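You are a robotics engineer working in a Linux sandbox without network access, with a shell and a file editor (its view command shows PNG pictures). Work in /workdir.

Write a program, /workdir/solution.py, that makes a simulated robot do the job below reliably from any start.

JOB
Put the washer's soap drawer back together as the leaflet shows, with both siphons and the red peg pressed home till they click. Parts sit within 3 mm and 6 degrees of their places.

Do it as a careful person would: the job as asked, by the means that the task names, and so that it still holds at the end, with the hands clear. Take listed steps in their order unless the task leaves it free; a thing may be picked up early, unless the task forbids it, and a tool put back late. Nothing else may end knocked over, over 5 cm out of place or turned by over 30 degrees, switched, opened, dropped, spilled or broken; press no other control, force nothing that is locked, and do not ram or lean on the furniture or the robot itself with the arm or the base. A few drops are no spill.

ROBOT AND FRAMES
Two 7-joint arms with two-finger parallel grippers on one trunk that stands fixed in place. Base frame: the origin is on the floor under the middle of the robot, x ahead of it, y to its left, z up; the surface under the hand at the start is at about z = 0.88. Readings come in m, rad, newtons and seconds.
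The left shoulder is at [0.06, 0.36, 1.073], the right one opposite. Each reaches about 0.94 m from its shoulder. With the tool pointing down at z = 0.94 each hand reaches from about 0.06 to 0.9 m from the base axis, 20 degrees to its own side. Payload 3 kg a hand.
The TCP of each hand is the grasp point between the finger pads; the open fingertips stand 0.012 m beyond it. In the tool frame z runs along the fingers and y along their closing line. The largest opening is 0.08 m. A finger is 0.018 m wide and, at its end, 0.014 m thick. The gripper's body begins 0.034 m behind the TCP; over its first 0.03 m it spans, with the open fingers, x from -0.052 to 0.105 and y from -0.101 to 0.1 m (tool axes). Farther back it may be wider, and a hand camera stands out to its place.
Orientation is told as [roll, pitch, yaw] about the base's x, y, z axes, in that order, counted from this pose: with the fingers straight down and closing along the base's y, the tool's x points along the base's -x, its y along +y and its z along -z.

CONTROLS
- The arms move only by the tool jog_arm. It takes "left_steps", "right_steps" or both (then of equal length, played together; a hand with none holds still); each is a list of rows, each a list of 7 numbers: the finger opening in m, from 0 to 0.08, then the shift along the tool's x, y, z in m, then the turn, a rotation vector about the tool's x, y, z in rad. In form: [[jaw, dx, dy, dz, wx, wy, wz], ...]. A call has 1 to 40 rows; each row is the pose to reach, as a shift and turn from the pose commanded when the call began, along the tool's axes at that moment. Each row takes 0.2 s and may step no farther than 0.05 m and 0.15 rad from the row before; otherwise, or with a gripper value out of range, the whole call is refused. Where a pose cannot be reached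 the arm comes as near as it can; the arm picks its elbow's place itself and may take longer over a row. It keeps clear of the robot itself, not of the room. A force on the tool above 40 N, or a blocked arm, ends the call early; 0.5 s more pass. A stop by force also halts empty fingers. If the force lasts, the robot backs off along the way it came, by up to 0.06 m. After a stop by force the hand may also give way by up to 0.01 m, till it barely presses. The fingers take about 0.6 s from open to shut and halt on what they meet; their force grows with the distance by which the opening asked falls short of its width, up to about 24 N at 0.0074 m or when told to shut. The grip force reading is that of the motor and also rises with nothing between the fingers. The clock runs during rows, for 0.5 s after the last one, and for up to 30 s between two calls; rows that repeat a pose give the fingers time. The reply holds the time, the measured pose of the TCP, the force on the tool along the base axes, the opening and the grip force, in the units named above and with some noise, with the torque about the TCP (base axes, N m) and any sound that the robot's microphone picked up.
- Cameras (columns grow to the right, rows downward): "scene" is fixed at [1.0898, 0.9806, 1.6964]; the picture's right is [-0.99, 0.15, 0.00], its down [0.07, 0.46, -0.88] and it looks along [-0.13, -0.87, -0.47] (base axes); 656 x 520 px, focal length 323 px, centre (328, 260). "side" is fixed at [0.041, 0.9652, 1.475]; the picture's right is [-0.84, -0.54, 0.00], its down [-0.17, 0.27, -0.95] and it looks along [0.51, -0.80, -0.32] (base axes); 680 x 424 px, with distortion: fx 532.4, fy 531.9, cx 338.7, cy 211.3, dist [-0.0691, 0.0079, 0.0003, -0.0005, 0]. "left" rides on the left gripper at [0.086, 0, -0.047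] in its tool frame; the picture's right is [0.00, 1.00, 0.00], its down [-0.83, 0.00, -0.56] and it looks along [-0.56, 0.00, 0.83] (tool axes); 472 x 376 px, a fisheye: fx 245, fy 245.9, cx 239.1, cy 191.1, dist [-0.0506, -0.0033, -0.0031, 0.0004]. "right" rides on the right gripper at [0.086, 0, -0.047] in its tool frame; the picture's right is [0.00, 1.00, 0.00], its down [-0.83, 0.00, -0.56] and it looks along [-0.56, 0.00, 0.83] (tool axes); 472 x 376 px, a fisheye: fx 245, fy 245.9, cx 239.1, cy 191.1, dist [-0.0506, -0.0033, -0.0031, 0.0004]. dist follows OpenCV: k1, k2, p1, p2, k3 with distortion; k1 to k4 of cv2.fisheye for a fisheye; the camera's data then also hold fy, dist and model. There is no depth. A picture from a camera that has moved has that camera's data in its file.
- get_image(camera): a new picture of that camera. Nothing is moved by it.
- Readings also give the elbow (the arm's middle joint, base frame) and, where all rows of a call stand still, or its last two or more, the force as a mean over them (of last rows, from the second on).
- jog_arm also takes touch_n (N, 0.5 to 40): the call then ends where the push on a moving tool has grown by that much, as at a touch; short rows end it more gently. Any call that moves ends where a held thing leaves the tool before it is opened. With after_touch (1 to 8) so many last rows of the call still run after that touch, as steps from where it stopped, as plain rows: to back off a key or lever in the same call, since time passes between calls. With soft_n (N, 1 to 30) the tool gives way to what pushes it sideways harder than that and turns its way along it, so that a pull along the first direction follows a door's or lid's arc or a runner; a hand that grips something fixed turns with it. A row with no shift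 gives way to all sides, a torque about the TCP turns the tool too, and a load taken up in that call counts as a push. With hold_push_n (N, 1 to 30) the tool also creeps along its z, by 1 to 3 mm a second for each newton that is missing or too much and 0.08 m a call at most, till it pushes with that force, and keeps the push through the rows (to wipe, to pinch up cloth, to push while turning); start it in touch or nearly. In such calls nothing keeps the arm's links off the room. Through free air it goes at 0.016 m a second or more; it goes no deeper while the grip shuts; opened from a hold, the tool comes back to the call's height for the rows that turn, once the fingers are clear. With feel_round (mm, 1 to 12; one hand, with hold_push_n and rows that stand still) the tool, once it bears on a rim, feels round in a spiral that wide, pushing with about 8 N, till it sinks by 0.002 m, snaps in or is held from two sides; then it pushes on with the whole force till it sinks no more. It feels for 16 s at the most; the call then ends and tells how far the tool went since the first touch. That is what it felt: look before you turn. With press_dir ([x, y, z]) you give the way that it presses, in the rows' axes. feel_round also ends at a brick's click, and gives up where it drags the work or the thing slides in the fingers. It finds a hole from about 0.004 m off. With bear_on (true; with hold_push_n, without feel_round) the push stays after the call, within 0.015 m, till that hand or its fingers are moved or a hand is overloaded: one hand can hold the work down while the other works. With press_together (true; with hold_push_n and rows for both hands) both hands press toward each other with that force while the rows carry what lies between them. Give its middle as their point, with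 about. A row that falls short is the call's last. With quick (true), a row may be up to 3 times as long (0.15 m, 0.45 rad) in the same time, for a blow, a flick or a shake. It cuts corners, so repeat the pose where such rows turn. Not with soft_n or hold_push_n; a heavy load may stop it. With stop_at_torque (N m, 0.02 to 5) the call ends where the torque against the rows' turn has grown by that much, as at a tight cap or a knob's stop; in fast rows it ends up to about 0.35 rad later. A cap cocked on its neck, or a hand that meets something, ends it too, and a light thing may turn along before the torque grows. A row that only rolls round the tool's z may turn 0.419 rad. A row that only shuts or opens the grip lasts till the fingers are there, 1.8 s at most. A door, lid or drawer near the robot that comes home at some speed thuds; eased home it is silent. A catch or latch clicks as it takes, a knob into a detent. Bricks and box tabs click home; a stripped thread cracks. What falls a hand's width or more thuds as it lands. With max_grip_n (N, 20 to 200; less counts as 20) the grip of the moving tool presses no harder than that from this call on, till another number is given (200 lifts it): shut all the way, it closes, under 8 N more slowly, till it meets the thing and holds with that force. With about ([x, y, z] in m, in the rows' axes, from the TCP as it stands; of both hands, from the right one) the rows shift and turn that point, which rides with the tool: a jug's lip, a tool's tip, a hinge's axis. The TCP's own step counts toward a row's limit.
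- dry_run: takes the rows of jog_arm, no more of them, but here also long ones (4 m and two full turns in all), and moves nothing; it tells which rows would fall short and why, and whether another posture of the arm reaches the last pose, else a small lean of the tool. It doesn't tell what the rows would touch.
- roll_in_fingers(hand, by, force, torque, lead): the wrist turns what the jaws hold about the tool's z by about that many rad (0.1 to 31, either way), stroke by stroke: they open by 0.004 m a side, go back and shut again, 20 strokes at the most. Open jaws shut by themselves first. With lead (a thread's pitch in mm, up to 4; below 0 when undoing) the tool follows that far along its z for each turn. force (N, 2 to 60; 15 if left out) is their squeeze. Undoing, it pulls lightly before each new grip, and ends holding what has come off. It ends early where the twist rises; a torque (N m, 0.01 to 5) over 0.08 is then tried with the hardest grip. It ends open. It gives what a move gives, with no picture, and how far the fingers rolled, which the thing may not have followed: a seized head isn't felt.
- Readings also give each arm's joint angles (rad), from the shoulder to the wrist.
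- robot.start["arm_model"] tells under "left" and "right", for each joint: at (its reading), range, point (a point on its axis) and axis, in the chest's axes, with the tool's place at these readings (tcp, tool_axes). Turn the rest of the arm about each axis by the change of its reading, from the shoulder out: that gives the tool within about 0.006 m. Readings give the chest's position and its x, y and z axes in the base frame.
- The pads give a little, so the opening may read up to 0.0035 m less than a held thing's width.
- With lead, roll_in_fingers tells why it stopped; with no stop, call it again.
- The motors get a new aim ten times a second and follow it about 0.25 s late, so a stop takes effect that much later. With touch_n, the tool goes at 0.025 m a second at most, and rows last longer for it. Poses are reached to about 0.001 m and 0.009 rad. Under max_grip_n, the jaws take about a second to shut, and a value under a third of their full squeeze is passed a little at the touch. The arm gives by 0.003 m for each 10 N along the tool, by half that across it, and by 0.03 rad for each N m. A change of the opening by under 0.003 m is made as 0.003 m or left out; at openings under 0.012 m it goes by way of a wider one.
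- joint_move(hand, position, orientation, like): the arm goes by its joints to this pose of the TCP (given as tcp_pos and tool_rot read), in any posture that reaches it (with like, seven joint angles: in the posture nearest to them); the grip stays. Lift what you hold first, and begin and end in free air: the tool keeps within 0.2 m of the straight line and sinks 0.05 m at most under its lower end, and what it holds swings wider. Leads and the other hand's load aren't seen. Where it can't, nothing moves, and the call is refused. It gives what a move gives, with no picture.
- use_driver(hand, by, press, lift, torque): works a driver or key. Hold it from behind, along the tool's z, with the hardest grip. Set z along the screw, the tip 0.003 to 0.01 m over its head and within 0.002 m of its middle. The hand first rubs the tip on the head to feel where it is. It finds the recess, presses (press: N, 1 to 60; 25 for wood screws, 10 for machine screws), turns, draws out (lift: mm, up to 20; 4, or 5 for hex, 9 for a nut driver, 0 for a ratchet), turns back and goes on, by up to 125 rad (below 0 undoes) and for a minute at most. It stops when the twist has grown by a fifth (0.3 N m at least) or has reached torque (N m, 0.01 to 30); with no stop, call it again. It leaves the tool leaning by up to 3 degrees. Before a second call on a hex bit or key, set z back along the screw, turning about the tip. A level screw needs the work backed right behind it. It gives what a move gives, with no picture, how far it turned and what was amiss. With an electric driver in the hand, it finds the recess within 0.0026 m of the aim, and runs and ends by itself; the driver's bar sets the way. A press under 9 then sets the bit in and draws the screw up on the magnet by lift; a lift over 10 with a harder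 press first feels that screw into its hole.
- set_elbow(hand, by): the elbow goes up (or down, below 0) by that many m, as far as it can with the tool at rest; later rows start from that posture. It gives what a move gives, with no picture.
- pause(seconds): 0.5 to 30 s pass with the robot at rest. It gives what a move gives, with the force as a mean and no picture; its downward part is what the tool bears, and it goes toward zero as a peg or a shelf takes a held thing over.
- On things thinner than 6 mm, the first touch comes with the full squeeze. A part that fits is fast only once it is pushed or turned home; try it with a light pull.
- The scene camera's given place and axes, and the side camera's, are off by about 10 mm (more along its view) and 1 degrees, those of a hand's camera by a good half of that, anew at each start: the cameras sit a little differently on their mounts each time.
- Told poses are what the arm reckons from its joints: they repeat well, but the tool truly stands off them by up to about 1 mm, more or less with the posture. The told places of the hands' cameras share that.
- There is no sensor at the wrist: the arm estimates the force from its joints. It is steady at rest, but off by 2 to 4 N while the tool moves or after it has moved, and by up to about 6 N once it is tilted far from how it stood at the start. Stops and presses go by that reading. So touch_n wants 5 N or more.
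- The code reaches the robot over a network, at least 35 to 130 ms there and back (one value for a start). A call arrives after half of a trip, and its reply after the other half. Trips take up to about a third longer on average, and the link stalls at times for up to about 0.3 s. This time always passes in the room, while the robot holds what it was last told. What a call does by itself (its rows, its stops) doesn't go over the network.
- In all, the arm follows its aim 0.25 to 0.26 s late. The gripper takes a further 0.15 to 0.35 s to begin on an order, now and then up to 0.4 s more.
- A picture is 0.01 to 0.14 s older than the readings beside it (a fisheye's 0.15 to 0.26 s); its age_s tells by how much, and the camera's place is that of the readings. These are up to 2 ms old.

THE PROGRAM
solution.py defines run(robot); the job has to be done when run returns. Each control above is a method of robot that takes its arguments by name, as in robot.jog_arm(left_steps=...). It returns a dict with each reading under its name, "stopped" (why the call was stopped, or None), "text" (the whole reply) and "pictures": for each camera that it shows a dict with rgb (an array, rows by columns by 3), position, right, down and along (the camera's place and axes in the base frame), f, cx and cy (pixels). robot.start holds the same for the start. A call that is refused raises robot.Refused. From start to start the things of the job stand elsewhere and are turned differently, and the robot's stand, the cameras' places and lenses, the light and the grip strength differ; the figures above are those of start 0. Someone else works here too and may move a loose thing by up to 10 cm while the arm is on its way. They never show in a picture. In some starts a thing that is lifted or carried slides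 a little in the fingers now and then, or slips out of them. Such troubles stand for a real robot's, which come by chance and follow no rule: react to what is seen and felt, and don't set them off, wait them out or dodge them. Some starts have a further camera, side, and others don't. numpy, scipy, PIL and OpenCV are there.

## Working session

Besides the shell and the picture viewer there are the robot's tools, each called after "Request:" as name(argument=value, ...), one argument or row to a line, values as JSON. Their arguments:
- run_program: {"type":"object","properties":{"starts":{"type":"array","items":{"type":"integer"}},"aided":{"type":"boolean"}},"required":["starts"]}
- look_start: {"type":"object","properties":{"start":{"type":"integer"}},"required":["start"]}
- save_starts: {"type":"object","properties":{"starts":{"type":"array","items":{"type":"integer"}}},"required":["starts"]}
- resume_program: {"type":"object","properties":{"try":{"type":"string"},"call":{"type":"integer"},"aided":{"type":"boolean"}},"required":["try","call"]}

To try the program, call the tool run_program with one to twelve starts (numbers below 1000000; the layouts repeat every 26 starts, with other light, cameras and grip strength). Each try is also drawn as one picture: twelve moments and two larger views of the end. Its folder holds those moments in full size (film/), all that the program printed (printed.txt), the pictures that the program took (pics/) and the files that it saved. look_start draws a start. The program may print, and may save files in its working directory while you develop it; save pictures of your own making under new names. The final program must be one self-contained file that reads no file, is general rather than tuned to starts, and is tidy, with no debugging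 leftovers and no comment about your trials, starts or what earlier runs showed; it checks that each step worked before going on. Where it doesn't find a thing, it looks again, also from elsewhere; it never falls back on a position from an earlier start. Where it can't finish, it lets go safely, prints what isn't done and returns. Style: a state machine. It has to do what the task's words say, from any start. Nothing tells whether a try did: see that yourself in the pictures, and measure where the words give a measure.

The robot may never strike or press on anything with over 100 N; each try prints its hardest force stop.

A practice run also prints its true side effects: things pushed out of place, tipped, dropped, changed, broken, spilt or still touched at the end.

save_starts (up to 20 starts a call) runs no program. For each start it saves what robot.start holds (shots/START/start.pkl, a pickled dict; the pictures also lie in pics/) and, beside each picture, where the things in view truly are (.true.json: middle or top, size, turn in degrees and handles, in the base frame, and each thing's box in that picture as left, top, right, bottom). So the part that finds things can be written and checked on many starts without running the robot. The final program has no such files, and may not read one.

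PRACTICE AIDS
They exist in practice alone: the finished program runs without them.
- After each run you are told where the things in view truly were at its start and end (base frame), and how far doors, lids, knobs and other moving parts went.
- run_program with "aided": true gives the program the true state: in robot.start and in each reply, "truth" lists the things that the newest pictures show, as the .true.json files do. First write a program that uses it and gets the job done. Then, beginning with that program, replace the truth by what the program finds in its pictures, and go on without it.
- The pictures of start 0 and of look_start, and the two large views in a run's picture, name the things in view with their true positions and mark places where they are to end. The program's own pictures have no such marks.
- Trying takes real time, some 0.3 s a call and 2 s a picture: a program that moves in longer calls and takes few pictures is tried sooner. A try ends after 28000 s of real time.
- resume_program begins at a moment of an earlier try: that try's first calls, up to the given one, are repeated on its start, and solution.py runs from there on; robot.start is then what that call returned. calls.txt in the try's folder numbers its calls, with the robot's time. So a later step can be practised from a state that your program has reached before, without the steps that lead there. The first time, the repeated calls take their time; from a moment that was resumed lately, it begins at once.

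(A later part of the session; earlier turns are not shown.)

```bash
cd /workdir && cat src/i_move.py dev/tail.py build.py dev/h_feel.py dev/h_short.py; cat lg.sh at.sh; ls runs | tail -30
```

```text
# ---------------------------------------------------------------------------
# Taking the hands from place to place
# ---------------------------------------------------------------------------

SIDE = {"left": 1, "right": -1}
TOUCH = 8


def from_above(ways, least):
    return -4 * np.maximum(least - ways[:, 2], 0)


class Mover:
    def __init__(self, rig, scene, planner):
        self.rig, self.scene, self.planner = rig, scene, planner
        self.homes, self.latest = {}, []
        for hand in HANDS:
            tool = pose((0.40, 0.44 * SIDE[hand], 1.3), TOOL_DOWN)
            joints = planner.postures(hand, tool[None, None], Boxes.join([]))[0][0]
            self.homes[hand] = Stance(0, hand, tool, joints)
            planner.parked[hand] = Boxes.join([rig.arms[hand].boxes(joints), hand_boxes(WIDE_OPEN).at(tool)])

    def surroundings(self, hand):
        return Boxes.join([self.scene.things(), self.scene.unknown, self.scene.limb(OTHER[hand])])

    def go(self, stances, tries=6):
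        """Takes the first of the stances that a free way leads to, and keeps high on the way. Returns it, or None."""
        for stance in stances[:tries]:
            hand, boxes = stance.hand, self.scene.hand(stance.hand)
            lowest = boxes.at(np.array([self.rig.tool(hand), stance.tool])).corners()[..., 2].min()
            floor = Boxes.spanning([(250, 1500, -1000, 1000, 0, min(lowest, BOARD_TOP + 0.09) / MM - 15)])
            way = Space(self.rig.arms[hand], boxes, Boxes.join([self.surroundings(hand), floor])).way(self.rig.joints(hand), stance.joints)
            self.latest = [stance]
            if way is not None and self.rig.swing(hand, way, stance.tool):
                return stance
        return None

    def park(self, hand):
        if not self.rig.near(hand, self.homes[hand].tool, 0.01) and not self.go([self.homes[hand]]):
            raise Setback(f"there is no free way to park the {hand} arm")

    def withdraw(self, hand):
        """Takes a hand that is in among things out by the straight way with the most room."""
        tool, boxes, fixed = self.rig.tool(hand), self.scene.hand(hand), self.surroundings(hand)
        if boxes.at(tool).gap(fixed) > 12 * MM:
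            return
        ways = unit(np.array([EZ, EZ - tool[:3, 2], -tool[:3, 2]]))
        lines = shifted(tool, ways[:, None] * np.array([4, 10, 20, 35, 60])[:, None] * MM)
        through = self.rig.arms[hand].follow(lines, np.tile(self.rig.joints(hand), (len(ways), 1)))[1]
        gaps = boxes.at(lines).gap(fixed, 0.012)
        self.rig.line(hand, lines[np.argmax(gaps.min(1) + 0.2 * gaps.mean(1) + 0.005 * through), -1], 4 * MM, touch_n=15)

    def look_at(self, hand, points, distance, merit, without=None):
        """A picture of the points from a place that merit rates well, or None if the hand gets to none."""
        if self.go(self.planner.viewpoints(hand, points, distance, merit, without)):
            return self.scene.look(hand)
        return None

    def look_round(self, points, distance, count, liking=None, without=None):
        """Pictures of the points from different sides, by the hand that is nearer or else by the other."""
        aim, ways = points.mean(0), []

        def merit(directions, _):
            news = np.min([size(directions - way) for way in ways] + [np.full(len(directions), 0.9)], 0)
            return 2.5 * news + from_above(directions, 0.7) + (liking(directions) if liking else 0)

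        for hand in sorted(HANDS, key=lambda h: -SIDE[h] * aim[1]):
            if len(ways) < count and not self.scene.load(hand):
                self.park(OTHER[hand])
                self.rig.grip(hand, WIDE_OPEN)
                while len(ways) < count:
                    view = self.look_at(hand, points, distance, merit, without)
                    if view is None:
                        break
                    ways.append(unit(view.eye - aim))


# ======================= development logging (not in the final file) =======================
import pickle, time, traceback
np.set_printoptions(precision=1, suppress=True, linewidth=200)
class _L:
    f=None; calls=0; pics=[]; truth={}; job=None; t0=0; ev=[]; hist=[]
def _log(*a):
    print(f'[{_L.calls}]',*a,file=_L.f); _L.f.flush()
def _d(a,b):
    d=difference(a,b); return f'{d[:3]*1e3} {d[3:]/DEG}'
def _note(r):
    t=r.get('truth')
    for x in (t if isinstance(t,list) else (t or {}).get('things',[])): 
        _L.truth.setdefault(x['name'],[]); _L.truth[x['name']]=[y for y in _L.truth[x['name']] if y['call']==_L.calls]+[dict(x,call=_L.calls)]
def _err(part):
    if part.pose is None: return 'none'
    ts=_L.truth.get('divider' if 'divider' in part.name else part.name)
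    if not ts: return ''
    c=spot(part.pose,(part.shape.points.min(0)+part.shape.points.max(0))/2); t=min(ts,key=lambda t:size(c-t['centre']))
    return f"err {(c-t['centre'])*1e3} tilt {math.acos(np.clip(part.pose[2,2],-1,1))/DEG:.0f}/{t['tilt']}"+('' if t['call']==_L.calls else ' (old)')
def _wrap(cls,name,after=None,before=None):
    f=getattr(cls,name)
    def g(self,*a,**k):
        t=time.process_time(); b=before(self,*a,**k) if before else None; r=f(self,*a,**k)
        if after: after(self,r,b,time.process_time()-t,*a,**k)
        return r
    g.__name__=name; setattr(cls,name,g)
class _Robot:
    def __init__(s,r): s._r=r; s.start=r.start; s.Refused=r.Refused; _note(r.start)
    def __getattr__(s,n):
        f=getattr(s._r,n)
        def g(**k):
            _L.calls+=1
            try: r=f(**k)
            except s.Refused as e: _log('REFUSED',n,str(e)[:200]); raise
            _note(r)
            extra={a:b for a,b in r.items() if not a.startswith(('left','right','chest')) and a not in('stopped','text','clock','pictures','truth','head pan, tilt','stops so far')}
            if n=='jog_arm':
                h='left' if 'left_steps' in k else 'right'; rows=k[h+'_steps']
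                _log('   jog',h[0],len(rows),np.array(rows[-1][:4])*1e3,{a:b for a,b in k.items() if 'steps' not in a} or '','F',np.array(r[h+'_contact_force']),'w%.1f g%.0f'%(r[h+'_gripper_width']*1e3,r[h+'_finger_force']),'z%.1f'%((r[h+'_tcp_pos'][2]-BOARD_TOP)*1e3),r['stopped'] or '',extra or '')
            elif n!='get_image' and (r['stopped'] or extra): _log('  ',n,r['stopped'],extra)
            elif n=='joint_move':
                e=np.abs(np.array(r[k['hand']+'_joint angles'])-k['like']).max()
                if e>.15: _log('   joint_move posture off %.2f'%e)
            return r
        return g
def _ev(kind,part,views):
    _L.ev.append(dict(call=_L.calls,kind=kind,name=part.name,pose=part.pose,views=[(v.call,v.hand,v.frame) for v in views]))
def _pic(self,v,b,t,hand): v.call=_L.calls; _L.pics.append([v.call,v.hand,v.frame,v.told,v.hides.frames.astype(np.float32),v.hides.halves.astype(np.float32)]); v.rec=_L.pics[-1]
_wrap(Rig,'picture',_pic)
_wrap(Scene,'register',lambda s,r,b,t,v,*a:(v.rec.__setitem__(2,v.frame),setattr(v,'drawer_fit',r)))
_wrap(Scene,'look',lambda s,v,b,t,h,**k:_log('  look',h[0],'n%d s%.2f'%(v.drawer_fit.count,v.drawer_fit.support),'drift',difference(s.rig.told(h),s.rig.tool(h))[:3]*1e3,'dr',difference(s.bench,s.drawer)[[0,1,5]]*(1e3,1e3,1/DEG)))
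_wrap(Scene,'search',lambda s,r,b,t,p:(_log('  search',p.name,'merit %.2f bore %.0f'%(r,p.bore),_err(p),'t%.0f'%t),_ev('search',p,s.views)))
_wrap(Scene,'confirm',lambda s,r,b,t,p,v:(_log('  confirm',r,_d(b,p.pose),'bore %.0f'%p.bore,_err(p)),_ev('confirm',p,[v])),lambda s,p,v:p.pose)
_wrap(Scene,'measure_hold',lambda s,r,b,t,p,v:(_log('  hold merit %.2f'%r,len(v),'shift',_d(np.eye(4),inverse(p.grasp.tools)@b),'bore %.0f'%p.bore,_err(p)),_ev('hold',p,v)),lambda s,p,v:p.grasp.tools)
_wrap(Scene,'fit_at_seat',lambda s,r,b,t,p:(_log('  seatfit',p.name,'merit %.2f'%r[1],_d(s.goal(p),r[0]),'proud %.1f'%(s.proud(p,r[0])*1e3))))
_wrap(Scene,'find_at_seat',lambda s,r,b,t,p:(_log('  seated',r,_err(p)),_ev('seated',p,s.views)))
def _st(x): return f'{x.hand[0]} c{x.cost:.1f} lean{math.acos(min(1,1-lean(x.tool)))/DEG:.0f}'+(f' w{x.grasp.widths*1e3:.0f} at{x.grasp.tools[:3,3]*1e3}' if x.grasp is not None else '')
for _n in ('pick_plans','place_plans','press_plans','put_down_plans','watch_plans'):
    _wrap(Planner,_n,lambda s,r,b,t,p,_n=_n:_log('  '+_n,len(r),_st(r[0]) if r else '','t%.0f'%t))
_wrap(Mover,'go',lambda s,r,b,t,st,**k:(r is None or t>3 or r is not st[0]) and _log('  go',len(st),r and _st(r),'t%.0f'%t))
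def _state(name):
    f=getattr(Job,name)
    def g(self):
        _log('STATE',name,self.part.name if self.part else '','clock %.0f cpu %.0f wall %.0f'%(self.rig.reply['clock'],time.process_time(),time.time()-_L.t0))
        _L.hist.append((_L.calls,name,self.part and self.part.name))
        S=self.scene; _L.snaps[_L.calls,name]=pickle.dumps(dict(parts=[(p.pose,p.bore,p.holder,p.grasp and (p.grasp.tools,p.grasp.widths,p.grasp.costs),p.clicked,p.done) for p in S.parts],part=self.part and S.parts.index(self.part),
            scene=(S.bench,S.drawer,S.leaflet,S.white),rig=(self.rig.order,self.rig.mount,self.rig.drift),reply={k:v for k,v in self.rig.reply.items() if k!='pictures'}))
        try: return f(self)
        except Setback as e: _log('SETBACK',e); raise
    g.__name__=name; setattr(Job,name,g)
_L.snaps={}
for _n in STATES: _state(_n)
def run(robot):
    _L.f=open('log.txt','w'); _L.t0=time.time(); R=_Robot(robot); res=globals().get('RESUME')
    if res:
        L=pickle.load(open(f'/workdir/runs/{res[0]}/log.pkl','rb')); R.start=L['start']; _L.calls=res[1]
    job=_L.job=Job(R)
    if res:
        s=pickle.loads(L['snaps'][[k for k in L['snaps'] if k[0]==res[1]][-1]]); S=job.scene
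        S.bench,S.drawer,S.leaflet,S.white=s['scene']; S.sure=True; job.rig.order,job.rig.mount,job.rig.drift=s['rig']; job.rig.reply=robot.start
        for p,x in zip(S.parts,s['parts']):
            p.pose,p.bore,p.holder,g,p.clicked,p.done=x; p.grasp=g and Grasps(*g); p.known_hold=g and g[0]
        job.part=None if s['part'] is None else S.parts[s['part']]
        _log('resumed; pose mismatch',[float(size(np.array(s['reply'][h+'_tcp_pos'])-robot.start[h+'_tcp_pos'])) for h in HANDS])
    try: HOOK(job)
    except Exception: traceback.print_exc(limit=-3); _log(traceback.format_exc())
    v=_L.pics[0] if _L.pics else None
    pickle.dump(dict(ev=_L.ev,snaps=_L.snaps,hist=_L.hist,start={k:v for k,v in R.start.items() if k!='pictures'},pics=_L.pics),open('log.pkl','wb'))
    print('calls',_L.calls,'pics',len(_L.pics),'clock %.0f cpu %.0f wall %.0f'%(job.rig.reply['clock'],time.process_time(),time.time()-_L.t0))
"""python build.py [final | hook file]"""
import glob,sys,re
src=''.join(open(f).read() for f in sorted(glob.glob('/workdir/src/*.py')))
if sys.argv[1:]!=['final']:
    job=src[src.index('class Job:'):]
    states=sorted(set(re.findall(r'self\.(\w+)\b(?!\()',job))&set(re.findall(r'def (\w+)\(self\):',job)))+['finish']
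    hook=open(sys.argv[1]).read() if sys.argv[1:] else 'def HOOK(job): job.run()\n'
    src+=f'\nSTATES={states}\n'+open('/workdir/dev/tail.py').read()+hook
open('/workdir/solution.py','w').write(src); compile(src,'s','exec'); print(len(src.splitlines()),'lines')
def HOOK(job):
    rig,S=job.rig,job.scene
    for p in S.parts:
        if p.name not in('first divider','drawer front','release peg','softener cover'): p.setbacks=99
    def insert():
        part=job.part; hand=part.holder
        w=job.mover.go(job.planner.watch_plans(part)) is not None
        if not job.hold_is_unchanged(w): return job.hold
        def H(): return (rig.tool(hand)[2,3]-job.over_seat(0)[2,3])*1e3
        out=[]; e=part.entry
        offs={'drawer front':((0,0),(1.5,0),(-1.5,0),(0,2),(1,-2),(0,0)),'first divider':((0,0),(0,2),(2.5,-1.5),(0,0)),'softener cover':((0,0),(0,2),(2.5,0),(0,0)),'release peg':((1.5,1.5),)}[part.name]
        for off in offs:
            rig.slide(hand,job.over_seat(part.hover),5*MM); job.look_at_hold(w); o=np.array([*off,0])*MM
            for h in (5,3,1.5): rig.line(hand,job.over_seat(e+h*MM,o),2.5*MM,np.inf,touch_n=8)
            rig.line(hand,job.over_seat(max(e-9*MM,part.release-1.5*MM),o),1.5*MM,np.inf,touch_n=8); h0=h1=H(); d=np.zeros(2)
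            if h0>e*1e3-5 or part.clicks:
                t=rig.tool(hand); rig.sounds=''
                rig.rows(hand,np.zeros((3,6)),hold_push_n=20 if part.clicks else 8,feel_round=3,press_dir=(-EZ@rig.tool(hand)[:3,:3]).tolist()); h1=H()
                d=(rig.tool(hand)-t)[:2,3]@S.drawer[:2,:2]*1e3
            out.append('%s %.1f>%.1f %s %s|'%(off,h0,h1,d,rig.sounds))
        print(part.name,*out)
        if not part.clicks: rig.line(hand,raised(rig.tool(hand),-H()*MM-MM),1.5*MM,3*MM,touch_n=8)
        return job.release
    job.insert=insert; job.check_all=lambda:None
    job.MOST_SETBACKS=3; job.run()
def HOOK(job):
    job.MOST_SETBACKS=4; job.run()
#!/bin/bash
# lg.sh run from to : condensed log
awk -v a=$2 -v b=$3 '{n=substr($1,2)+0} n>=a&&n<=b' runs/$1/log.txt | sed -E 's/\{"(left|right) joints allow[^]]*\](, )?//; s/ +/ /g; s/\[ /[/g; s/ \]/]/g; s/\{.touch_n.: ([0-9]+)\}/T\1/; s/the commanded pose.*//; s/ clock.*//; s/-0\. /0 /g; s/\. / /g; s/\.\]/]/g; s/ \}$//; s/stopped in row ([0-9]+) \((left|right) hand\): the force on the tool changed by as much as was asked/TOUCH@\1/; s/\{.stops so far[^}]*\}//' | sed -E "s/ ?\{.head pan[^]]*\](, )?(.stops so far.*)?\}?//" | grep -vE "pause None$|joint_move None$" | grep -vE "${4:-^$}" | cut -c1-170
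#!/bin/bash
# at.sh run pattern nth before after [exclude]
c=$(grep -E "$2" runs/$1/log.txt | sed -n ${3}p | sed -E 's/^\[([0-9]+)\].*/\1/'); ./lg.sh $1 $((c-$4)) $((c+$5)) "${6:-look|joint_move None}"
009_start21
010_start10
010_start15
010_start16
010_start19
010_start21
010_start22
010_start25
010_start3
010_start4
010_start5
010_start8
010_start9
011_start22
011_start5
012_start0
012_start10
012_start19
012_start22
012_start25
012_start5
013_start1
013_start13
013_start16
013_start2
013_start3
013_start7
014_start13
015_start13
015_start7
```

```bash
cd /workdir && for r in runs/013_*; do echo $r; tail -3 $r/printed.txt; done; cat src/d_find.py
```

```text
runs/013_start1
liquid gate: there is no room for a hand to take it
Not done: liquid gate, release peg
calls 1245 pics 246 clock 2265 cpu 453 wall 3212
runs/013_start13
drawer front: it does not go into its place
Not done: drawer front
calls 1306 pics 218 clock 1972 cpu 295 wall 2923
runs/013_start16
drawer front: the right arm did not get through: stopped (right hand): the held thing left the tool; the commanded pose is now the measured one
The drawer is together.
calls 1182 pics 218 clock 2162 cpu 411 wall 3218
runs/013_start2
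softener cover: it does not lie as it seemed to
The drawer is together.
calls 980 pics 183 clock 1675 cpu 296 wall 2524
runs/013_start3
measuring beaker: it does not go into its place
The drawer is together.
calls 1003 pics 179 clock 1698 cpu 296 wall 2537
runs/013_start7
drawer front: it does not go into its place
Not done: drawer front
calls 1521 pics 251 clock 2372 cpu 360 wall 3616


# ---------------------------------------------------------------------------
# Finding the drawer, and the cameras' places on the hands
# ---------------------------------------------------------------------------

def drawer_guesses(view):
    """Places where the picture, laid flat at the height of the rim, shows a pale box with wood all round."""
    cell = 5 * MM
    x, y = np.meshgrid(np.arange(0.2, 1.15, cell), np.arange(-0.75, 0.75, cell))
    points = np.stack([x, y, np.full_like(x, BOARD_TOP + RIM * MM)], -1)
    pixels = view.pixels(points)
    seen = (view.inside(pixels) & view.clear(points.reshape(-1, 3)).reshape(x.shape)).astype(np.float32)
    red, _, blue = np.moveaxis(view.sample(view.smooth, pixels), -1, 0)
    warmth = (red - blue) / (red + blue + 1)
    wood = np.median(warmth[(seen > 0) & (x < 0.8)])
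    warmth = np.where(red + blue > 70, np.abs(warmth - wood + 0.2), 0.1).clip(0, 0.2).astype(np.float32)

    def mean(mask):
        mask = (mask / mask.sum()).astype(np.float32)
        share = cv2.filter2D(seen, -1, mask)
        return np.where(share > 0.5, cv2.filter2D(warmth * seen, -1, mask) / (share + 1e-6), np.nan)

    across = np.arange(-36, 37) * cell / MM
    yaws, scores = np.arange(0, 180, 5) * DEG, []
    for yaw in yaws:
        u = across * math.cos(yaw) + across[:, None] * math.sin(yaw)
        v = across[:, None] * math.cos(yaw) - across * math.sin(yaw)
        beyond = np.maximum(np.abs(u) - 113, np.abs(v) - 63)
        sides = [mean((beyond > 0) & (beyond < 50) & side) for side in (u > 113, u < -113, v > 63, v < -63)]
        scores.append(np.min(sides, 0) + np.mean(sides, 0) - 3 * mean(beyond < 0))
    scores, guesses = np.nan_to_num(np.array(scores), nan=-1), []
    for _ in range(3):
        k, *best = np.unravel_index(scores.argmax(), scores.shape)
        place = np.array([x[tuple(best)], y[tuple(best)], BOARD_TOP])
        guesses += [pose(place, turn(EZ * (yaws[k] + flip))) for flip in (0, math.pi)]
        scores[:, np.hypot(x - place[0], y - place[1]) < 0.05] = -1
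    return guesses


def fit_drawer(view, guess, doubts):
    """The best fit of the drawer in one picture, from starting points ever farther from the guess."""
    spread = (0.02, 0.02, 0.01, 0.015, 0.015, 0.1)
    fits = [Fit([view], BODY, guess, spread, reaches=(5, 3, 2, 1.5))]
    for doubt in doubts:
        if max(fit.support for fit in fits) < 0.8:
            fits += [Fit([view], BODY, guess @ pose((x, y, 0)), spread, reaches=(6, 4, 3, 2, 1.5))
                     for x, y in itertools.product((-doubt, 0, doubt), repeat=2) if x or y]
    return max(fits, key=lambda fit: fit.support)


def find_drawer(views):
    """The drawer's fit in each of the pictures, where all of them together show it best."""
    best = max((fit_drawer(view, guess, [9 * MM]) for view in views for guess in drawer_guesses(view)),
               key=lambda fit: fit.support)
    ways = [[fit_drawer(view, guess, [6 * MM, 14 * MM]) for view in views] for guess in (best.pose, best.pose @ ABOUT_TURN)]
    return max(ways, key=lambda fits: sum(fit.support for fit in fits))


class Calibration:
    """The drawer's pose and each camera's place on its hand, from all pictures of the drawer so far."""

    ARM_ERROR = np.array([0.5 * MM] * 3 + [0.0015] * 3)
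    SPREAD = np.concatenate([[0.05, 0.05, 0.3 * MM, 0.001, 0.001, 0.3]] + [[0.004, 0.004, 0.008] + [0.01] * 3] * 2)

    def __init__(self, guess):
        self.level = pose([*guess[:2, 3], BOARD_TOP], axes_from(EZ, guess[:3, 0]))
        self.values, self.sights = np.zeros(18), []

    def _poses(self, values):
        drawer, *mounts = nudge(values.reshape(3, 6))
        return self.level @ drawer, dict(zip(HANDS, mounts))

    @property
    def drawer(self):
        return self._poses(self.values)[0]

    @property
    def mounts(self):
        return self._poses(self.values)[1]

    def add(self, view, fit):
        doubt = np.linalg.inv(fit.knowledge + np.eye(6)) + np.diag(self.ARM_ERROR ** 2)
        self.sights.append((view.hand, view.told, inverse(view.frame) @ fit.pose, np.linalg.cholesky(np.linalg.inv(doubt)).T))
        self.values = least_squares(self._misses, self.values, loss="soft_l1", f_scale=3, x_scale=self.SPREAD).x

    def _misses(self, values):
        drawer, mounts = self._poses(values)
        return np.concatenate([values / self.SPREAD] + [weight @ difference(told @ mounts[hand] @ seen, drawer)
                                                        for hand, told, seen, weight in self.sights])


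def white_of(view, drawer):
    """The camera's colour cast, from how it shows the white drawer."""
    points = np.random.default_rng(0).uniform((-0.1, -0.05, 0.045), (0.1, 0.05, 0.046), (400, 3))
    colours = view.sample(view.smooth, view.pixels(apply(drawer, points))[None])[0] + 1
    colours = colours[np.argsort(colours.max(1))[40:240]]
    return np.median(colours / colours.mean(1, keepdims=True), 0)


def fit_leaflet(views, drawer, others):
    """The leaflet's pose, from the outline of its face."""
    guess = drawer @ LEAFLET_GUESS
    fits = [Fit(views, LEAFLET_SHEET, guess @ LEAFLET_FACE, (0.03, 0.03, 0.001, 0.002, 0.002, 0.08), about=guess,
                start=guess @ nudge((x, y, 0, 0, 0, yaw)) @ LEAFLET_FACE, reaches=(10, 6, 3, 2), others=others)
            for x, y, yaw in itertools.product((-0.012, 0.012), (-0.012, 0, 0.012), (-0.04, 0.04))]
    best = max(fits, key=lambda fit: fit.support)
    return best.pose @ inverse(LEAFLET_FACE), best.support


# ---------------------------------------------------------------------------
# Finding a part by its colour and outline
# ---------------------------------------------------------------------------

def coloured_spots(views, kind, drawer, others, count):
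    """Points over the bench at which all the views that can see them show the part's colour."""
    rng = np.random.default_rng(0)
    points = [np.zeros((0, 3))]
    for view in views:
        pixels = np.argwhere(view.tint(kind.colour) > 0.6)[:, ::-1].astype(float)
        pixels = rng.permutation(pixels[view.inside(pixels)])[:3000]
        rays = view.rays(pixels)
        heights = BOARD_TOP + rng.uniform(-8, 60, len(rays)) * MM
        some = view.eye + rays * ((heights - view.eye[2]) / np.minimum(rays[:, 2], -0.05))[:, None]
        some = some[WORKPLACE.at(drawer).distance(some)[:, 0] < 0]
        points.append(some[view.clear(some, others)][:400])
    points = np.concatenate(points)
    if not len(points):
        return []
    shown, hidden = np.zeros(len(points)), np.zeros(len(points))
    for view in views:
        pixels = view.pixels(points)
        seen = view.inside(pixels) & view.clear(points, others)
        tint = view.sample(view.tint(kind.colour), pixels[None])[0]
        shown, hidden = shown + seen * tint, hidden + seen * (1 - tint)
    merit, spots = (shown / (shown + hidden + 1)) ** 4, []
    best = np.argsort(-merit)[:1200]
    points, merit = points[best], merit[best]
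    apartness = size(points[:, None] - points) / kind.shape.radius
    while len(spots) < count and merit.max() > 0.02:
        group = apartness[np.argmax(merit * np.sqrt((apartness < 0.8) @ merit))] < 0.8
        spots.append(np.average(points[group], 0, merit[group]))
        merit[group | (size(points - spots[-1]) < kind.shape.radius)] = 0
    return spots


def telling_views(views, point, others, count):
    """The views that show the surroundings of a point from nearest and from the most different sides."""
    around = point + np.random.default_rng(0).normal(size=(30, 3)) * 8 * MM
    around[:, 2] = np.maximum(around[:, 2], point[2])
    worth = np.array([np.mean(view.inside(view.pixels(around)) & view.clear(around, others))
                      / max(size(view.eye - point), 0.12) for view in views])
    ways, chosen = unit(np.array([view.eye for view in views]) - point), []
    while len(chosen) < count and worth.max() > 0.2:
        k = worth.argmax()
        chosen.append(views[k])
        worth *= np.clip(size(ways - ways[k]) / 0.6, 0.3, 1)
        worth[k] = 0
    return chosen


class Silhouette:
    """Rays of some views round a point, each marked by whether it shows the part's colour."""

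    def __init__(self, views, kind, point, others, count=350):
        rng = np.random.default_rng(0)
        self.kind, rows = kind, [(np.zeros((0, 3)),) * 2 + (np.zeros(0),) * 3]
        for view in views:
            tint = view.tint(kind.colour)
            scale = view.focal[0] * kind.shape.radius / size(view.eye - point)
            pixels = view.pixels(point) + rng.uniform(-1.7, 1.7, (8000, 2)) * scale
            pixels = pixels[view.inside(pixels)]
            if len(pixels) < count:
                continue
            near = view.sample(cv2.blur(tint, (int(scale / 3) | 1,) * 2), pixels[None])[0]
            chance = 0.12 + np.minimum(near * 4, 1)
            chance *= min(count / chance.sum(), 1)
            pick = rng.random(len(pixels)) < chance
            rays = view.rays(pixels[pick])
            rows.append((np.tile(view.eye, (len(rays), 1)), rays, view.sample(tint, pixels[None, pick])[0], 1 / chance[pick],
                         Boxes.join([view.hides, others]).depth(view.eye, rays)))
        self.origins, self.rays, self.tints, self.weights, self.free = map(np.concatenate, zip(*rows))

    def _hits(self, poses):
        free = np.minimum(self.free, self.kind.shiny.at(poses).depth(self.origins, self.rays) - MM)
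        return self.kind.shape.solid.at(poses).depth(self.origins, self.rays) < free

    def score(self, poses):
        return self._hits(poses) @ (self.weights * (2 * self.tints - 1))

    def share(self, t):
        """How much of the part's image at that pose has its colour."""
        weights = self._hits(t) * self.weights
        return weights @ self.tints / (weights.sum() + 20)


def likely_poses(silhouette, kind, point):
    """Poses round a point that match the silhouette: the best ones, and the best turned over in every way."""
    rng = np.random.default_rng(0)
    centred = pose(-kind.shape.middle)

    def improved(poses, spread, tries):
        steps = rng.normal(size=(len(poses), tries, 6)) * spread * np.array([kind.shape.radius] * 3 + [0.8] * 3)
        steps[:, ::2, 3:] = 0
        steps[:, 0] = 0
        trials = poses[:, None] @ nudge(steps)
        scores = silhouette.score(trials @ centred)
        return trials[np.arange(len(poses)), scores.argmax(1)], scores.max(1)

    def quarters(turns):
        return turn(np.array(turns) * math.pi / 2)

    lying = quarters([(0, 0, 0), (2, 0, 0), (0, 1, 0), (0, -1, 0), (1, 0, 0), (-1, 0, 0)])[:3 if kind.round else 6]
    axes = (spins(24)[:, None, :3, :3] @ lying).reshape(-1, 3, 3)
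    poses = pose(point, np.concatenate([axes, Rotation.random(60 if kind.round else 150, random_state=rng).as_matrix()]))
    scores = silhouette.score(poses @ centred)
    for count, spread in ((24, 0.2), (16, 0.16), (10, 0.13), (6, 0.1), (4, 0.08), (3, 0.06), (3, 0.05)):
        poses, scores = improved(poses[unlike(poses, scores, kind, count)], spread, 200 // count)
    over = quarters([(2, 0, 0)] if kind.round else [(1, 0, 0), (2, 0, 0), (3, 0, 0), (0, 2, 0), (0, 0, 2)])
    poses = np.concatenate([poses, poses[scores.argmax()] @ pose(axes=over)])
    for spread in (0.1, 0.07, 0.05, 0.035, 0.025, 0.02):
        poses, scores = improved(poses, spread, 25)
    return list(poses[unlike(poses, scores, kind, 5)] @ centred)


def apart(a, b, kind):
    """The distance and the angle between poses of a part, its symmetry aside."""
    distance = size(spot(a, kind.shape.middle) - spot(b, kind.shape.middle))
    if kind.round:
        return distance, np.arccos(np.clip(np.sum(a[..., :3, 2] * b[..., :3, 2], -1), -1, 1))
    return distance, size(difference(a[..., None, :, :], b[..., None, :, :] @ kind.spins)[..., 3:]).min(-1)


def levelled(t, kind):
    """The same pose, but a round part spun so that its y is level."""
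    return pose(t[:3, 3], axes_from(t[:3, 2], EZ + 0.01 * EX)) if kind.round else t


def settled(t, kind, bench):
    """A resting part's pose, raised out of the bench where the fit has sunk it in."""
    points = apply(inverse(bench) @ t, kind.shape.points)
    sunk = -BENCH.distance(points).min()
    return raised(levelled(t, kind), np.clip(sunk - 0.2 * MM, 0, 3 * MM))


def unlike(poses, scores, kind, count):
    left, keep = np.argsort(-scores), []
    while len(left) and len(keep) < count:
        keep.append(left[0])
        left = left[apart(poses[left], poses[left[0]], kind)[1] > 0.45]
    return np.array(keep)


def fit_part(views, kind, guess, others, spread=(0.005,) * 3 + (0.12,) * 3, about=None, reach=5):
    """A part's fit near a guess: by all its edges at once, or by its outline first if that does better."""
    about = guess @ pose(kind.shape.middle) if about is None else about
    rough = Fit(views, kind.shape, guess, spread, about, reaches=(reach, reach * 0.6, 2.5), others=others,
                colour=kind.colour, creases=False)
    return max((Fit(views, kind.shape, guess, spread, about, reaches=(2, 1.5), others=others, start=start)
                for start in (rough.pose, guess)), key=lambda fit: fit.support)


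def unrest(kind, poses, others):
    """How far a part at these poses is from resting on something without being sunk in it, from 0 to 1."""
    sunk = -kind.shape.core.at(poses).gap(others)
    afloat = kind.shape.solid.at(poses).gap(others)
    return np.clip((np.maximum(sunk, afloat) - 2 * MM) / (8 * MM), 0, 1)


def search_part(views, kind, point, others, hints):
    """The best fit of a resting part near a point, with its merit (about 1.6 for a true one), or None."""
    views = telling_views(views, point, others, 4)
    if len(views) < 2:
        return None, 0
    silhouette = Silhouette(views, kind, point, others)
    guesses = likely_poses(silhouette, kind, point)
    guesses += [hint for hint in hints if size(spot(hint, kind.shape.middle) - point) < kind.shape.radius]
    fits = [fit_part(views, kind, guess, others) for guess in guesses]
    poses = np.array([fit.pose for fit in fits])
    scores = silhouette.score(poses)
    marks = np.array([fit.support * (fit.count > 20) for fit in fits]) - 0.6 * unrest(kind, poses, others)
    expected = sum(0.15 * (apart(poses, hint, kind)[0] < 4 * MM) * (apart(poses, hint, kind)[1] < 0.2) for hint in hints)
    k = np.argmax(scores / max(scores.max(), 1) + marks + expected + 0.06 * (poses[:, 2, 2] > 0.98))
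    return fits[k], silhouette.share(poses[k]) + marks[k]


def bore_evidence(view, t, others):
    """Above 0 where the view bears out which end of a siphon is the open one, below 0 where it speaks against it."""
    angles = np.arange(16) * math.pi / 8
    circle = np.stack([np.cos(angles), np.sin(angles), 0 * angles], 1)
    evidence = 0.0
    for end, z in ((1, 0), (-1, 39)):
        points = apply(t, (np.concatenate([circle * radius for radius in (1.5, 3.5, 7)]) + z * EZ) * MM)
        toward = view.eye - points.mean(0)
        pixels = -end * unit(toward) @ t[:3, 2] * view.focal[0] * 5 * MM / size(toward)
        if pixels > 1.5 and np.all(view.inside(view.pixels(points)) & view.clear(points + unit(toward) * 3 * MM, others)):
            light = view.sample(view.smooth, view.pixels(points)[None])[0].max(-1)
            share = np.percentile(light[:32], 25) / (np.median(light[32:]) + 1)
            evidence += end * pixels ** 2 * np.clip(0.72 - share, -0.25, 0.25)
    return evidence


def colour_share(view, kind, t, others):
    """How much of what the view would show of a part at that pose has its colour."""
    points = apply(t, kind.shape.filling)
    pixels = view.pixels(points)
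    seen = view.inside(pixels) & view.clear(points, Boxes.join([others, kind.shiny.at(t)]))
    return (view.sample(view.tint(kind.colour), pixels[None])[0] @ seen + 2) / (seen.sum() + 3)
```

```bash
cd /workdir && cat src/c_view.py
```

```text
# ---------------------------------------------------------------------------
# Pictures, and fitting shapes to their edges
# ---------------------------------------------------------------------------

def within(value, low, high, soft):
    return np.clip(np.minimum(value - low, high - value) / soft + 0.5, 0, 1)


# Hue from and to (degrees), and the least saturation.
HUES = {"pink": (-55, -6, 0.2), "red": (-5, 15, 0.48), "yellow": (41, 66, 0.5), "green": (72, 135, 0.28),
        "teal": (155, 199, 0.28), "blue": (206, 238, 0.28), "purple": (250, 290, 0.25)}


def colour_match(rgb, colour, on_drawer):
    """How well each pixel shows the colour, from 0 to 1. In front of the drawer, grey has to be darker to count."""
    hue, saturation, value = np.moveaxis(cv2.cvtColor(rgb / np.float32(255), cv2.COLOR_RGB2HSV), -1, 0)
    if colour in HUES:
        low, high, least = HUES[colour]
        least = least * np.clip((1.15 - value) / 0.4, 0.5, 1)
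        return within((hue + 60) % 360 - 60, low, high, 4) * within(saturation, least, 2, 0.1) * (value > 0.02)
    warmth = (rgb[..., 0] - rgb[..., 2]) / (rgb.max(-1) + 1)
    plain = within(saturation + 0.3 * value, -1, 0.41, 0.08)
    if colour == "grey":
        return plain * within(value, 0.13, np.where(on_drawer, 0.3, 0.72), 0.06) * within(warmth, -0.15, 1, 0.06)
    dark = within(value, -1, np.where(on_drawer, 0.22, 0.32), 0.06) * within(saturation * value, -1, 0.08, 0.02)
    return np.maximum(dark, plain * within(value, 0, 0.6, 0.1) * within(warmth, -0.25, 0.1, 0.06) * ~on_drawer)


class View:
    """A picture of a hand's camera. frame is the camera's pose, hides is what may stand in its way."""

    def __init__(self, picture, hand):
        self.hand = hand
        self.rgb = np.asarray(picture["rgb"])
        self.smooth = cv2.GaussianBlur(self.rgb.astype(np.float32), (0, 0), 0.6)
        self.focal = np.array([picture["f"], picture.get("fy", picture["f"])])
        self.centre = np.array([picture["cx"], picture["cy"]])
        self.bend = np.array(picture.get("dist", np.zeros(4)), float)[:4]
        u, _, vt = np.linalg.svd(np.array([picture["right"], picture["down"], picture["along"]], float).T)
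        self.told = pose(picture["position"], u @ vt)
        self.frame = self.told
        self.hides = Boxes.join([])
        self._white, self._on_drawer, self._on_wood, self._tints = None, None, None, {}

    @property
    def eye(self):
        return self.frame[:3, 3]

    def _bent(self, angle):
        square = angle * angle
        return angle * (1 + square * np.polyval(self.bend[::-1], square))

    def pixels(self, points):
        local = (points - self.eye) @ self.frame[:3, :3]
        off = size(local[..., :2])[..., None] + 1e-12
        angle = np.minimum(np.arctan2(off, local[..., 2:]), 1.4)
        return self.centre + self.focal * self._bent(angle) * local[..., :2] / off

    def rays(self, pixels):
        flat = (pixels - self.centre) / self.focal
        off = size(flat)[..., None] + 1e-12
        angle = off.copy()
        for _ in range(8):
            angle += off - self._bent(angle)
        return np.concatenate([np.sin(angle) * flat / off, np.cos(angle)], -1) @ self.frame[:3, :3].T

    def inside(self, pixels):
        limit = np.array(self.rgb.shape[1::-1]) - 4
        return np.all((pixels > 3) & (pixels < limit), -1) & (size((pixels - self.centre) / self.focal) < 0.96)

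    def clear(self, points, others=None):
        """Whether neither the robot nor those other boxes stand between the camera and each point."""
        rays = self.eye - points
        return Boxes.join([self.hides, others]).depth(points, unit(rays)) > size(rays)

    def sample(self, image, pixels):
        pixels = pixels.astype(np.float32)
        return cv2.remap(image, pixels[..., 0], pixels[..., 1], cv2.INTER_LINEAR, borderMode=cv2.BORDER_REPLICATE)

    def set_backdrop(self, white, drawer, foreign):
        """Notes the camera's colour cast, and which pixels show the drawer and which the bare bench."""
        rows, columns = self.rgb.shape[:2]
        pixels = np.mgrid[1.5:rows:4, 1.5:columns:4][::-1].transpose(1, 2, 0)
        rays = self.rays(pixels).reshape(-1, 3)
        on_drawer = np.isfinite(BODY.solid.grown(2 * MM).at(drawer).depth(self.eye, rays))
        on_wood = (np.isfinite(TABLE.at(drawer).depth(self.eye, rays)) & self.inside(pixels).ravel()
                   & np.isinf(Boxes.join([self.hides, foreign]).depth(self.eye, rays)))
        self._on_drawer, self._on_wood = [cv2.resize(np.uint8(mask).reshape(pixels.shape[:2]), (columns, rows)) > 0
                                          for mask in (on_drawer, on_wood)]
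        self._white, self._tints = np.float32(white), {}

    def tint(self, colour):
        """How well each pixel shows that colour. Grey and black away from the wood tell nothing: 0.5."""
        if colour not in self._tints:
            match = colour_match(self.smooth / self._white, colour, self._on_drawer)
            self._tints[colour] = np.float32(match if colour in HUES else np.where(self._on_wood, match, np.minimum(match, 0.5)))
        return self._tints[colour]


class Edges:
    """The points of a shape's edges that a view shows, and where the picture has them."""

    def __init__(self, view, shape, t, reach, others=None, colour=None, creases=True):
        self.view = view
        toward = unit(spot(inverse(t), view.eye) - shape.points)
        a, b = np.sum(toward * shape.face_a, 1), np.sum(toward * shape.face_b, 1)
        outline = a * b < 0
        pick = np.nonzero(outline | (shape.sharp & (np.minimum(a, b) > 0) & creases))[0]
        pick = pick[np.abs(np.sum(toward[pick] * shape.along[pick], 1)) < 0.97]
        pick = pick[view.inside(view.pixels(apply(t, shape.points[pick])))]
        pick = pick[np.isinf(shape.core.depth(shape.points[pick], toward[pick]))]
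        pick = pick[view.clear(apply(t, shape.points[pick] + toward[pick] * MM), others)]
        outward = unit(shape.face_a[pick] + shape.face_b[pick])
        if not creases:
            free = np.isinf(shape.core.depth(shape.points[pick] + outward * MM, -toward[pick]))
            pick, outward = pick[free], outward[free]
        self.index, self.points = pick, shape.points[pick]
        self.normal, self.found, self.weight = np.zeros((len(pick), 2)), np.zeros((len(pick), 2)), np.zeros(len(pick))
        if len(pick):
            pixels = view.pixels(apply(t, self.points))
            along = unit(view.pixels(apply(t, self.points + 0.1 * MM * shape.along[pick])) - pixels)
            self.normal = along[:, ::-1] * (-1, 1)
            out = view.pixels(apply(t, self.points + 0.1 * MM * outward)) - pixels
            self.normal *= np.where(np.sum(out * self.normal, 1) < 0, -1, 1)[:, None]
            self._search(pixels, along, reach, colour, outline[pick] & (not creases))

    def _search(self, pixels, along, reach, colour, bordering):
        steps = np.arange(-reach - 2, reach + 2.01, 0.25)
        line = pixels[:, None] + steps[:, None] * self.normal[:, None]
        profile = sum(self.view.sample(self.view.smooth, line + k * along[:, None]) for k in (-1, 0, 1)) / 3
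        slope = size(profile[:, 4:] - profile[:, :-4])[:, 5:-5]
        steps, middle = steps[8:-8], slope[:, 1:-1]
        score = middle * (middle >= slope[:, :-2]) * (middle > slope[:, 2:]) * np.exp(-0.5 * (steps / reach) ** 2)
        if colour:
            tint = self.view.sample(self.view.tint(colour), line)
            step = np.clip((tint[:, :-16] - tint[:, 16:] - 0.1) / 0.4, 0, 1)
            score *= np.where(bordering[:, None], step, 1)
        rows, best = np.arange(len(pixels)), score.argmax(1)
        before, peak, after = slope[rows, best], slope[rows, best + 1], slope[rows, best + 2]
        offset = steps[best] + 0.25 * np.clip(0.5 * (before - after) / (before - 2 * peak + after - 1e-9), -1, 1)
        self.found = pixels + offset[:, None] * self.normal
        self.weight = np.clip((score[rows, best] - 4) / 10, 0, 1)

    def misses(self, t):
        return np.sum((self.view.pixels(apply(t, self.points)) - self.found) * self.normal, -1)

    def system(self, t, tolerance):
        """Normal equations for a small shift and turn of t along its own axes."""
        miss = self.misses(t)
        slopes = (self.misses(t @ nudge(np.eye(6) * 1e-5)) - miss) / 1e-5
        weight = self.weight / (1 + (miss / tolerance) ** 2) ** 2 / EDGE_NOISE ** 2
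        return (slopes * weight) @ slopes.T, (slopes * weight) @ miss


EDGE_NOISE = 0.8


class Fit:
    """A shape's pose, fitted to the edges in some views, starting from and held near a guess.

    The spread tells how far the pose may differ from the guess: six numbers along and about the axes of
    the frame `about` (the shape's own if not given); play adds to it in the shape's own frame.
    support is the share of edge points that agree.
    """

    def __init__(self, views, shape, guess, spread, about=None, reaches=(4, 2.5, 1.5, 1.5), start=None, play=(0,) * 6, **how):
        link = np.eye(4) if about is None else inverse(guess) @ about
        carry = np.zeros((6, 6))
        carry[:3, :3] = carry[3:, 3:] = link[:3, :3]
        carry[:3, 3:] = np.cross(link[:3, 3], link[:3, :3].T).T
        prior = np.linalg.inv(carry @ np.diag(np.square(spread)) @ carry.T + np.diag(np.square(play)))
        self.pose = guess if start is None else start
        for reach in reaches:
            self.edges = [Edges(view, shape, self.pose, reach, **how) for view in views]
            for _ in range(3):
                systems = [e.system(self.pose, max(0.6, reach * 0.6)) for e in self.edges]
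                self.knowledge = sum((s[0] for s in systems), np.zeros((6, 6)))
                pull = sum(s[1] for s in systems) + prior @ difference(guess, self.pose)
                self.pose = self.pose @ nudge(-np.linalg.solve(self.knowledge + prior, pull))
        agree = np.concatenate([(np.abs(e.misses(self.pose)) < 0.9) * (e.weight > 0.3) for e in self.edges] + [[]])
        self.count = len(agree)
        self.support = agree.sum() / max(self.count, 1)
```

```bash
cd /workdir && grep -nE "SETBACK" runs/013_start16/log.txt | cut -c1-140; ./lg.sh 013_start16 100 260 "joint_move None|jog|look" | head -90
```

```text
35:[93] SETBACK it does not lie as it seemed to
52:[114] SETBACK it does not lie as it seemed to
167:[261] SETBACK the fingers met something on the way in
186:[282] SETBACK the fingers met something on the way in
778:[1050] SETBACK the right arm did not get through: stopped (right hand): the held thing left the tool; the commanded pose is now the meas
[104] search softener siphon merit 1.67 bore 2 err [-0.8 -1.6 1.3] tilt 91/90 t0
[104] STATE pick softener siphon
[104] pick_plans 24 l c9.0 lean1 w19 at[6 0 33] t4
[111] confirm True [-1.7 -0.3 1] [-1.1 4.8 -3] bore 3 err [-0.6 -0.6 1.3] tilt 86/90
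[114] confirm True [-1.6 -0.2 40.4] [-179.8 -0.3 0.2] bore 6 err [-0.4 0.9 -0.2] tilt 94/90
[114] SETBACK it does not lie as it seemed to
[114] STATE recover softener siphon
[115] STATE choose softener siphon
[115] STATE inspect softener siphon
[125] search softener siphon merit 1.40 bore 3 err [-0.5 0.5 -0.7] tilt 89/90 t1
[125] STATE pick softener siphon
[125] pick_plans 14 l c6.3 lean1 w19 at[9 0 7] t4
[131] confirm True [1 0 0.4] [0.4 -2.8 -0.4] bore 11 err [-0.4 0.1 -0.6] tilt 92/90
[134] confirm True [2.9 -1.6 1] [-1 -3 -0.6] bore 29 err [0.8 -1.1 1.2] tilt 95/90
[140] STATE hold softener siphon
[142] hold merit 1.83 1 shift [1.9 -0.2 1.1] [0 -4.1 0.4] bore 29 err [1.2 0.6 0.5] tilt 91/90
[142] place_plans 0 t0
[142] go 0 None t0
[142] STATE hand_over softener siphon
[152] hold merit 1.06 2 shift [-11 -0.6 -5.6] [0 34.6 0.2] bore 51 err [-0.1 -0.2 4.1] tilt 79/52
[152] STATE hold softener siphon
[154] hold merit 1.42 1 shift [-14.3 0.3 5.9] [-0.1 -6.8 -0.1] bore 51 err [1.6 -15 10.2] tilt 73/52
[154] watch_plans 91 r c1.3 lean41 t1
[158] go 91 r c1.3 lean41 t3
[162] hold merit 1.47 2 shift [20.9 0.4 12.6] [-0.1 -25.1 0.4] bore 73 err [-1.9 -0.5 -0.4] tilt 52/52
[165] place_plans 0 t0
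[165] go 0 None t0
[165] STATE hand_over softener siphon
[172] hold merit 0.91 2 shift [-0.3 -2.2 0.9] [0.4 -0.6 0.1] bore 101 err [0.5 -0.6 -0.8] tilt 35/36
[174] confirm True [-0.8 -1.7 0.2] [0.5 -0.2 -0.2] bore 108 err [2.1 -1.4 -1.6] tilt 35/36
[177] confirm True [-0.7 0.2 -0.5] [-0.2 1.2 -0] bore 112 err [1.7 -1.4 -2.1] tilt 34/36
[184] STATE hold softener siphon
[186] hold merit 1.09 1 shift [-0.6 0.1 0.3] [-0.1 -0.5 0] bore 114 err [1.8 -1.5 -1.8] tilt 34/35
[186] watch_plans 111 l c1.5 lean46 t2
[194] hold merit 1.28 2 shift [-0.2 -0.1 0.2] [-0.3 -0.2 0.1] bore 116 err [1.6 -1.2 -1.5] tilt 35/35
[197] go 1 l c0.0 lean0 t4
[197] place_plans 10 r c0.4 lean14 w19 at[0.9 1.5 35.3] t0
[199] STATE insert softener siphon
[199] watch_plans 11 l c3.6 lean64 t2
[206] hold merit 1.91 2 shift [-1.3 1.1 1.3] [-0.1 1.4 0] bore 117 err [-0.7 -0.5 -1] tilt 2/1
[211] hold merit 1.77 2 shift [0.7 -0.1 -0.4] [0.4 0.2 -0.1] bore 118 err [0 -0.7 -0.3] tilt 1/2
[215] STATE release softener siphon
[220] STATE press softener siphon
[220] press_plans 130 r c0.1 lean0 t1
[239] STATE verify softener siphon
[239] STATE choose softener siphon
[239] STATE inspect bleach siphon
[249] search bleach siphon merit 1.65 bore 10 err [-0.3 -1 1.5] tilt 96/90 t1
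[249] STATE pick bleach siphon
[249] pick_plans 21 r c10.3 lean17 w19 at[8.4 -2.3 4.7] t21
[256] confirm True [-2.3 -0.4 1.2] [-0.3 3.6 0.7] bore 11 err [0.7 -0.7 0.3] tilt 93/90
[259] confirm True [0.8 -0.8 0.1] [-1.3 -1.6 -0.8] bore 14 err [0.9 -0.4 0.6] tilt 95/90
```

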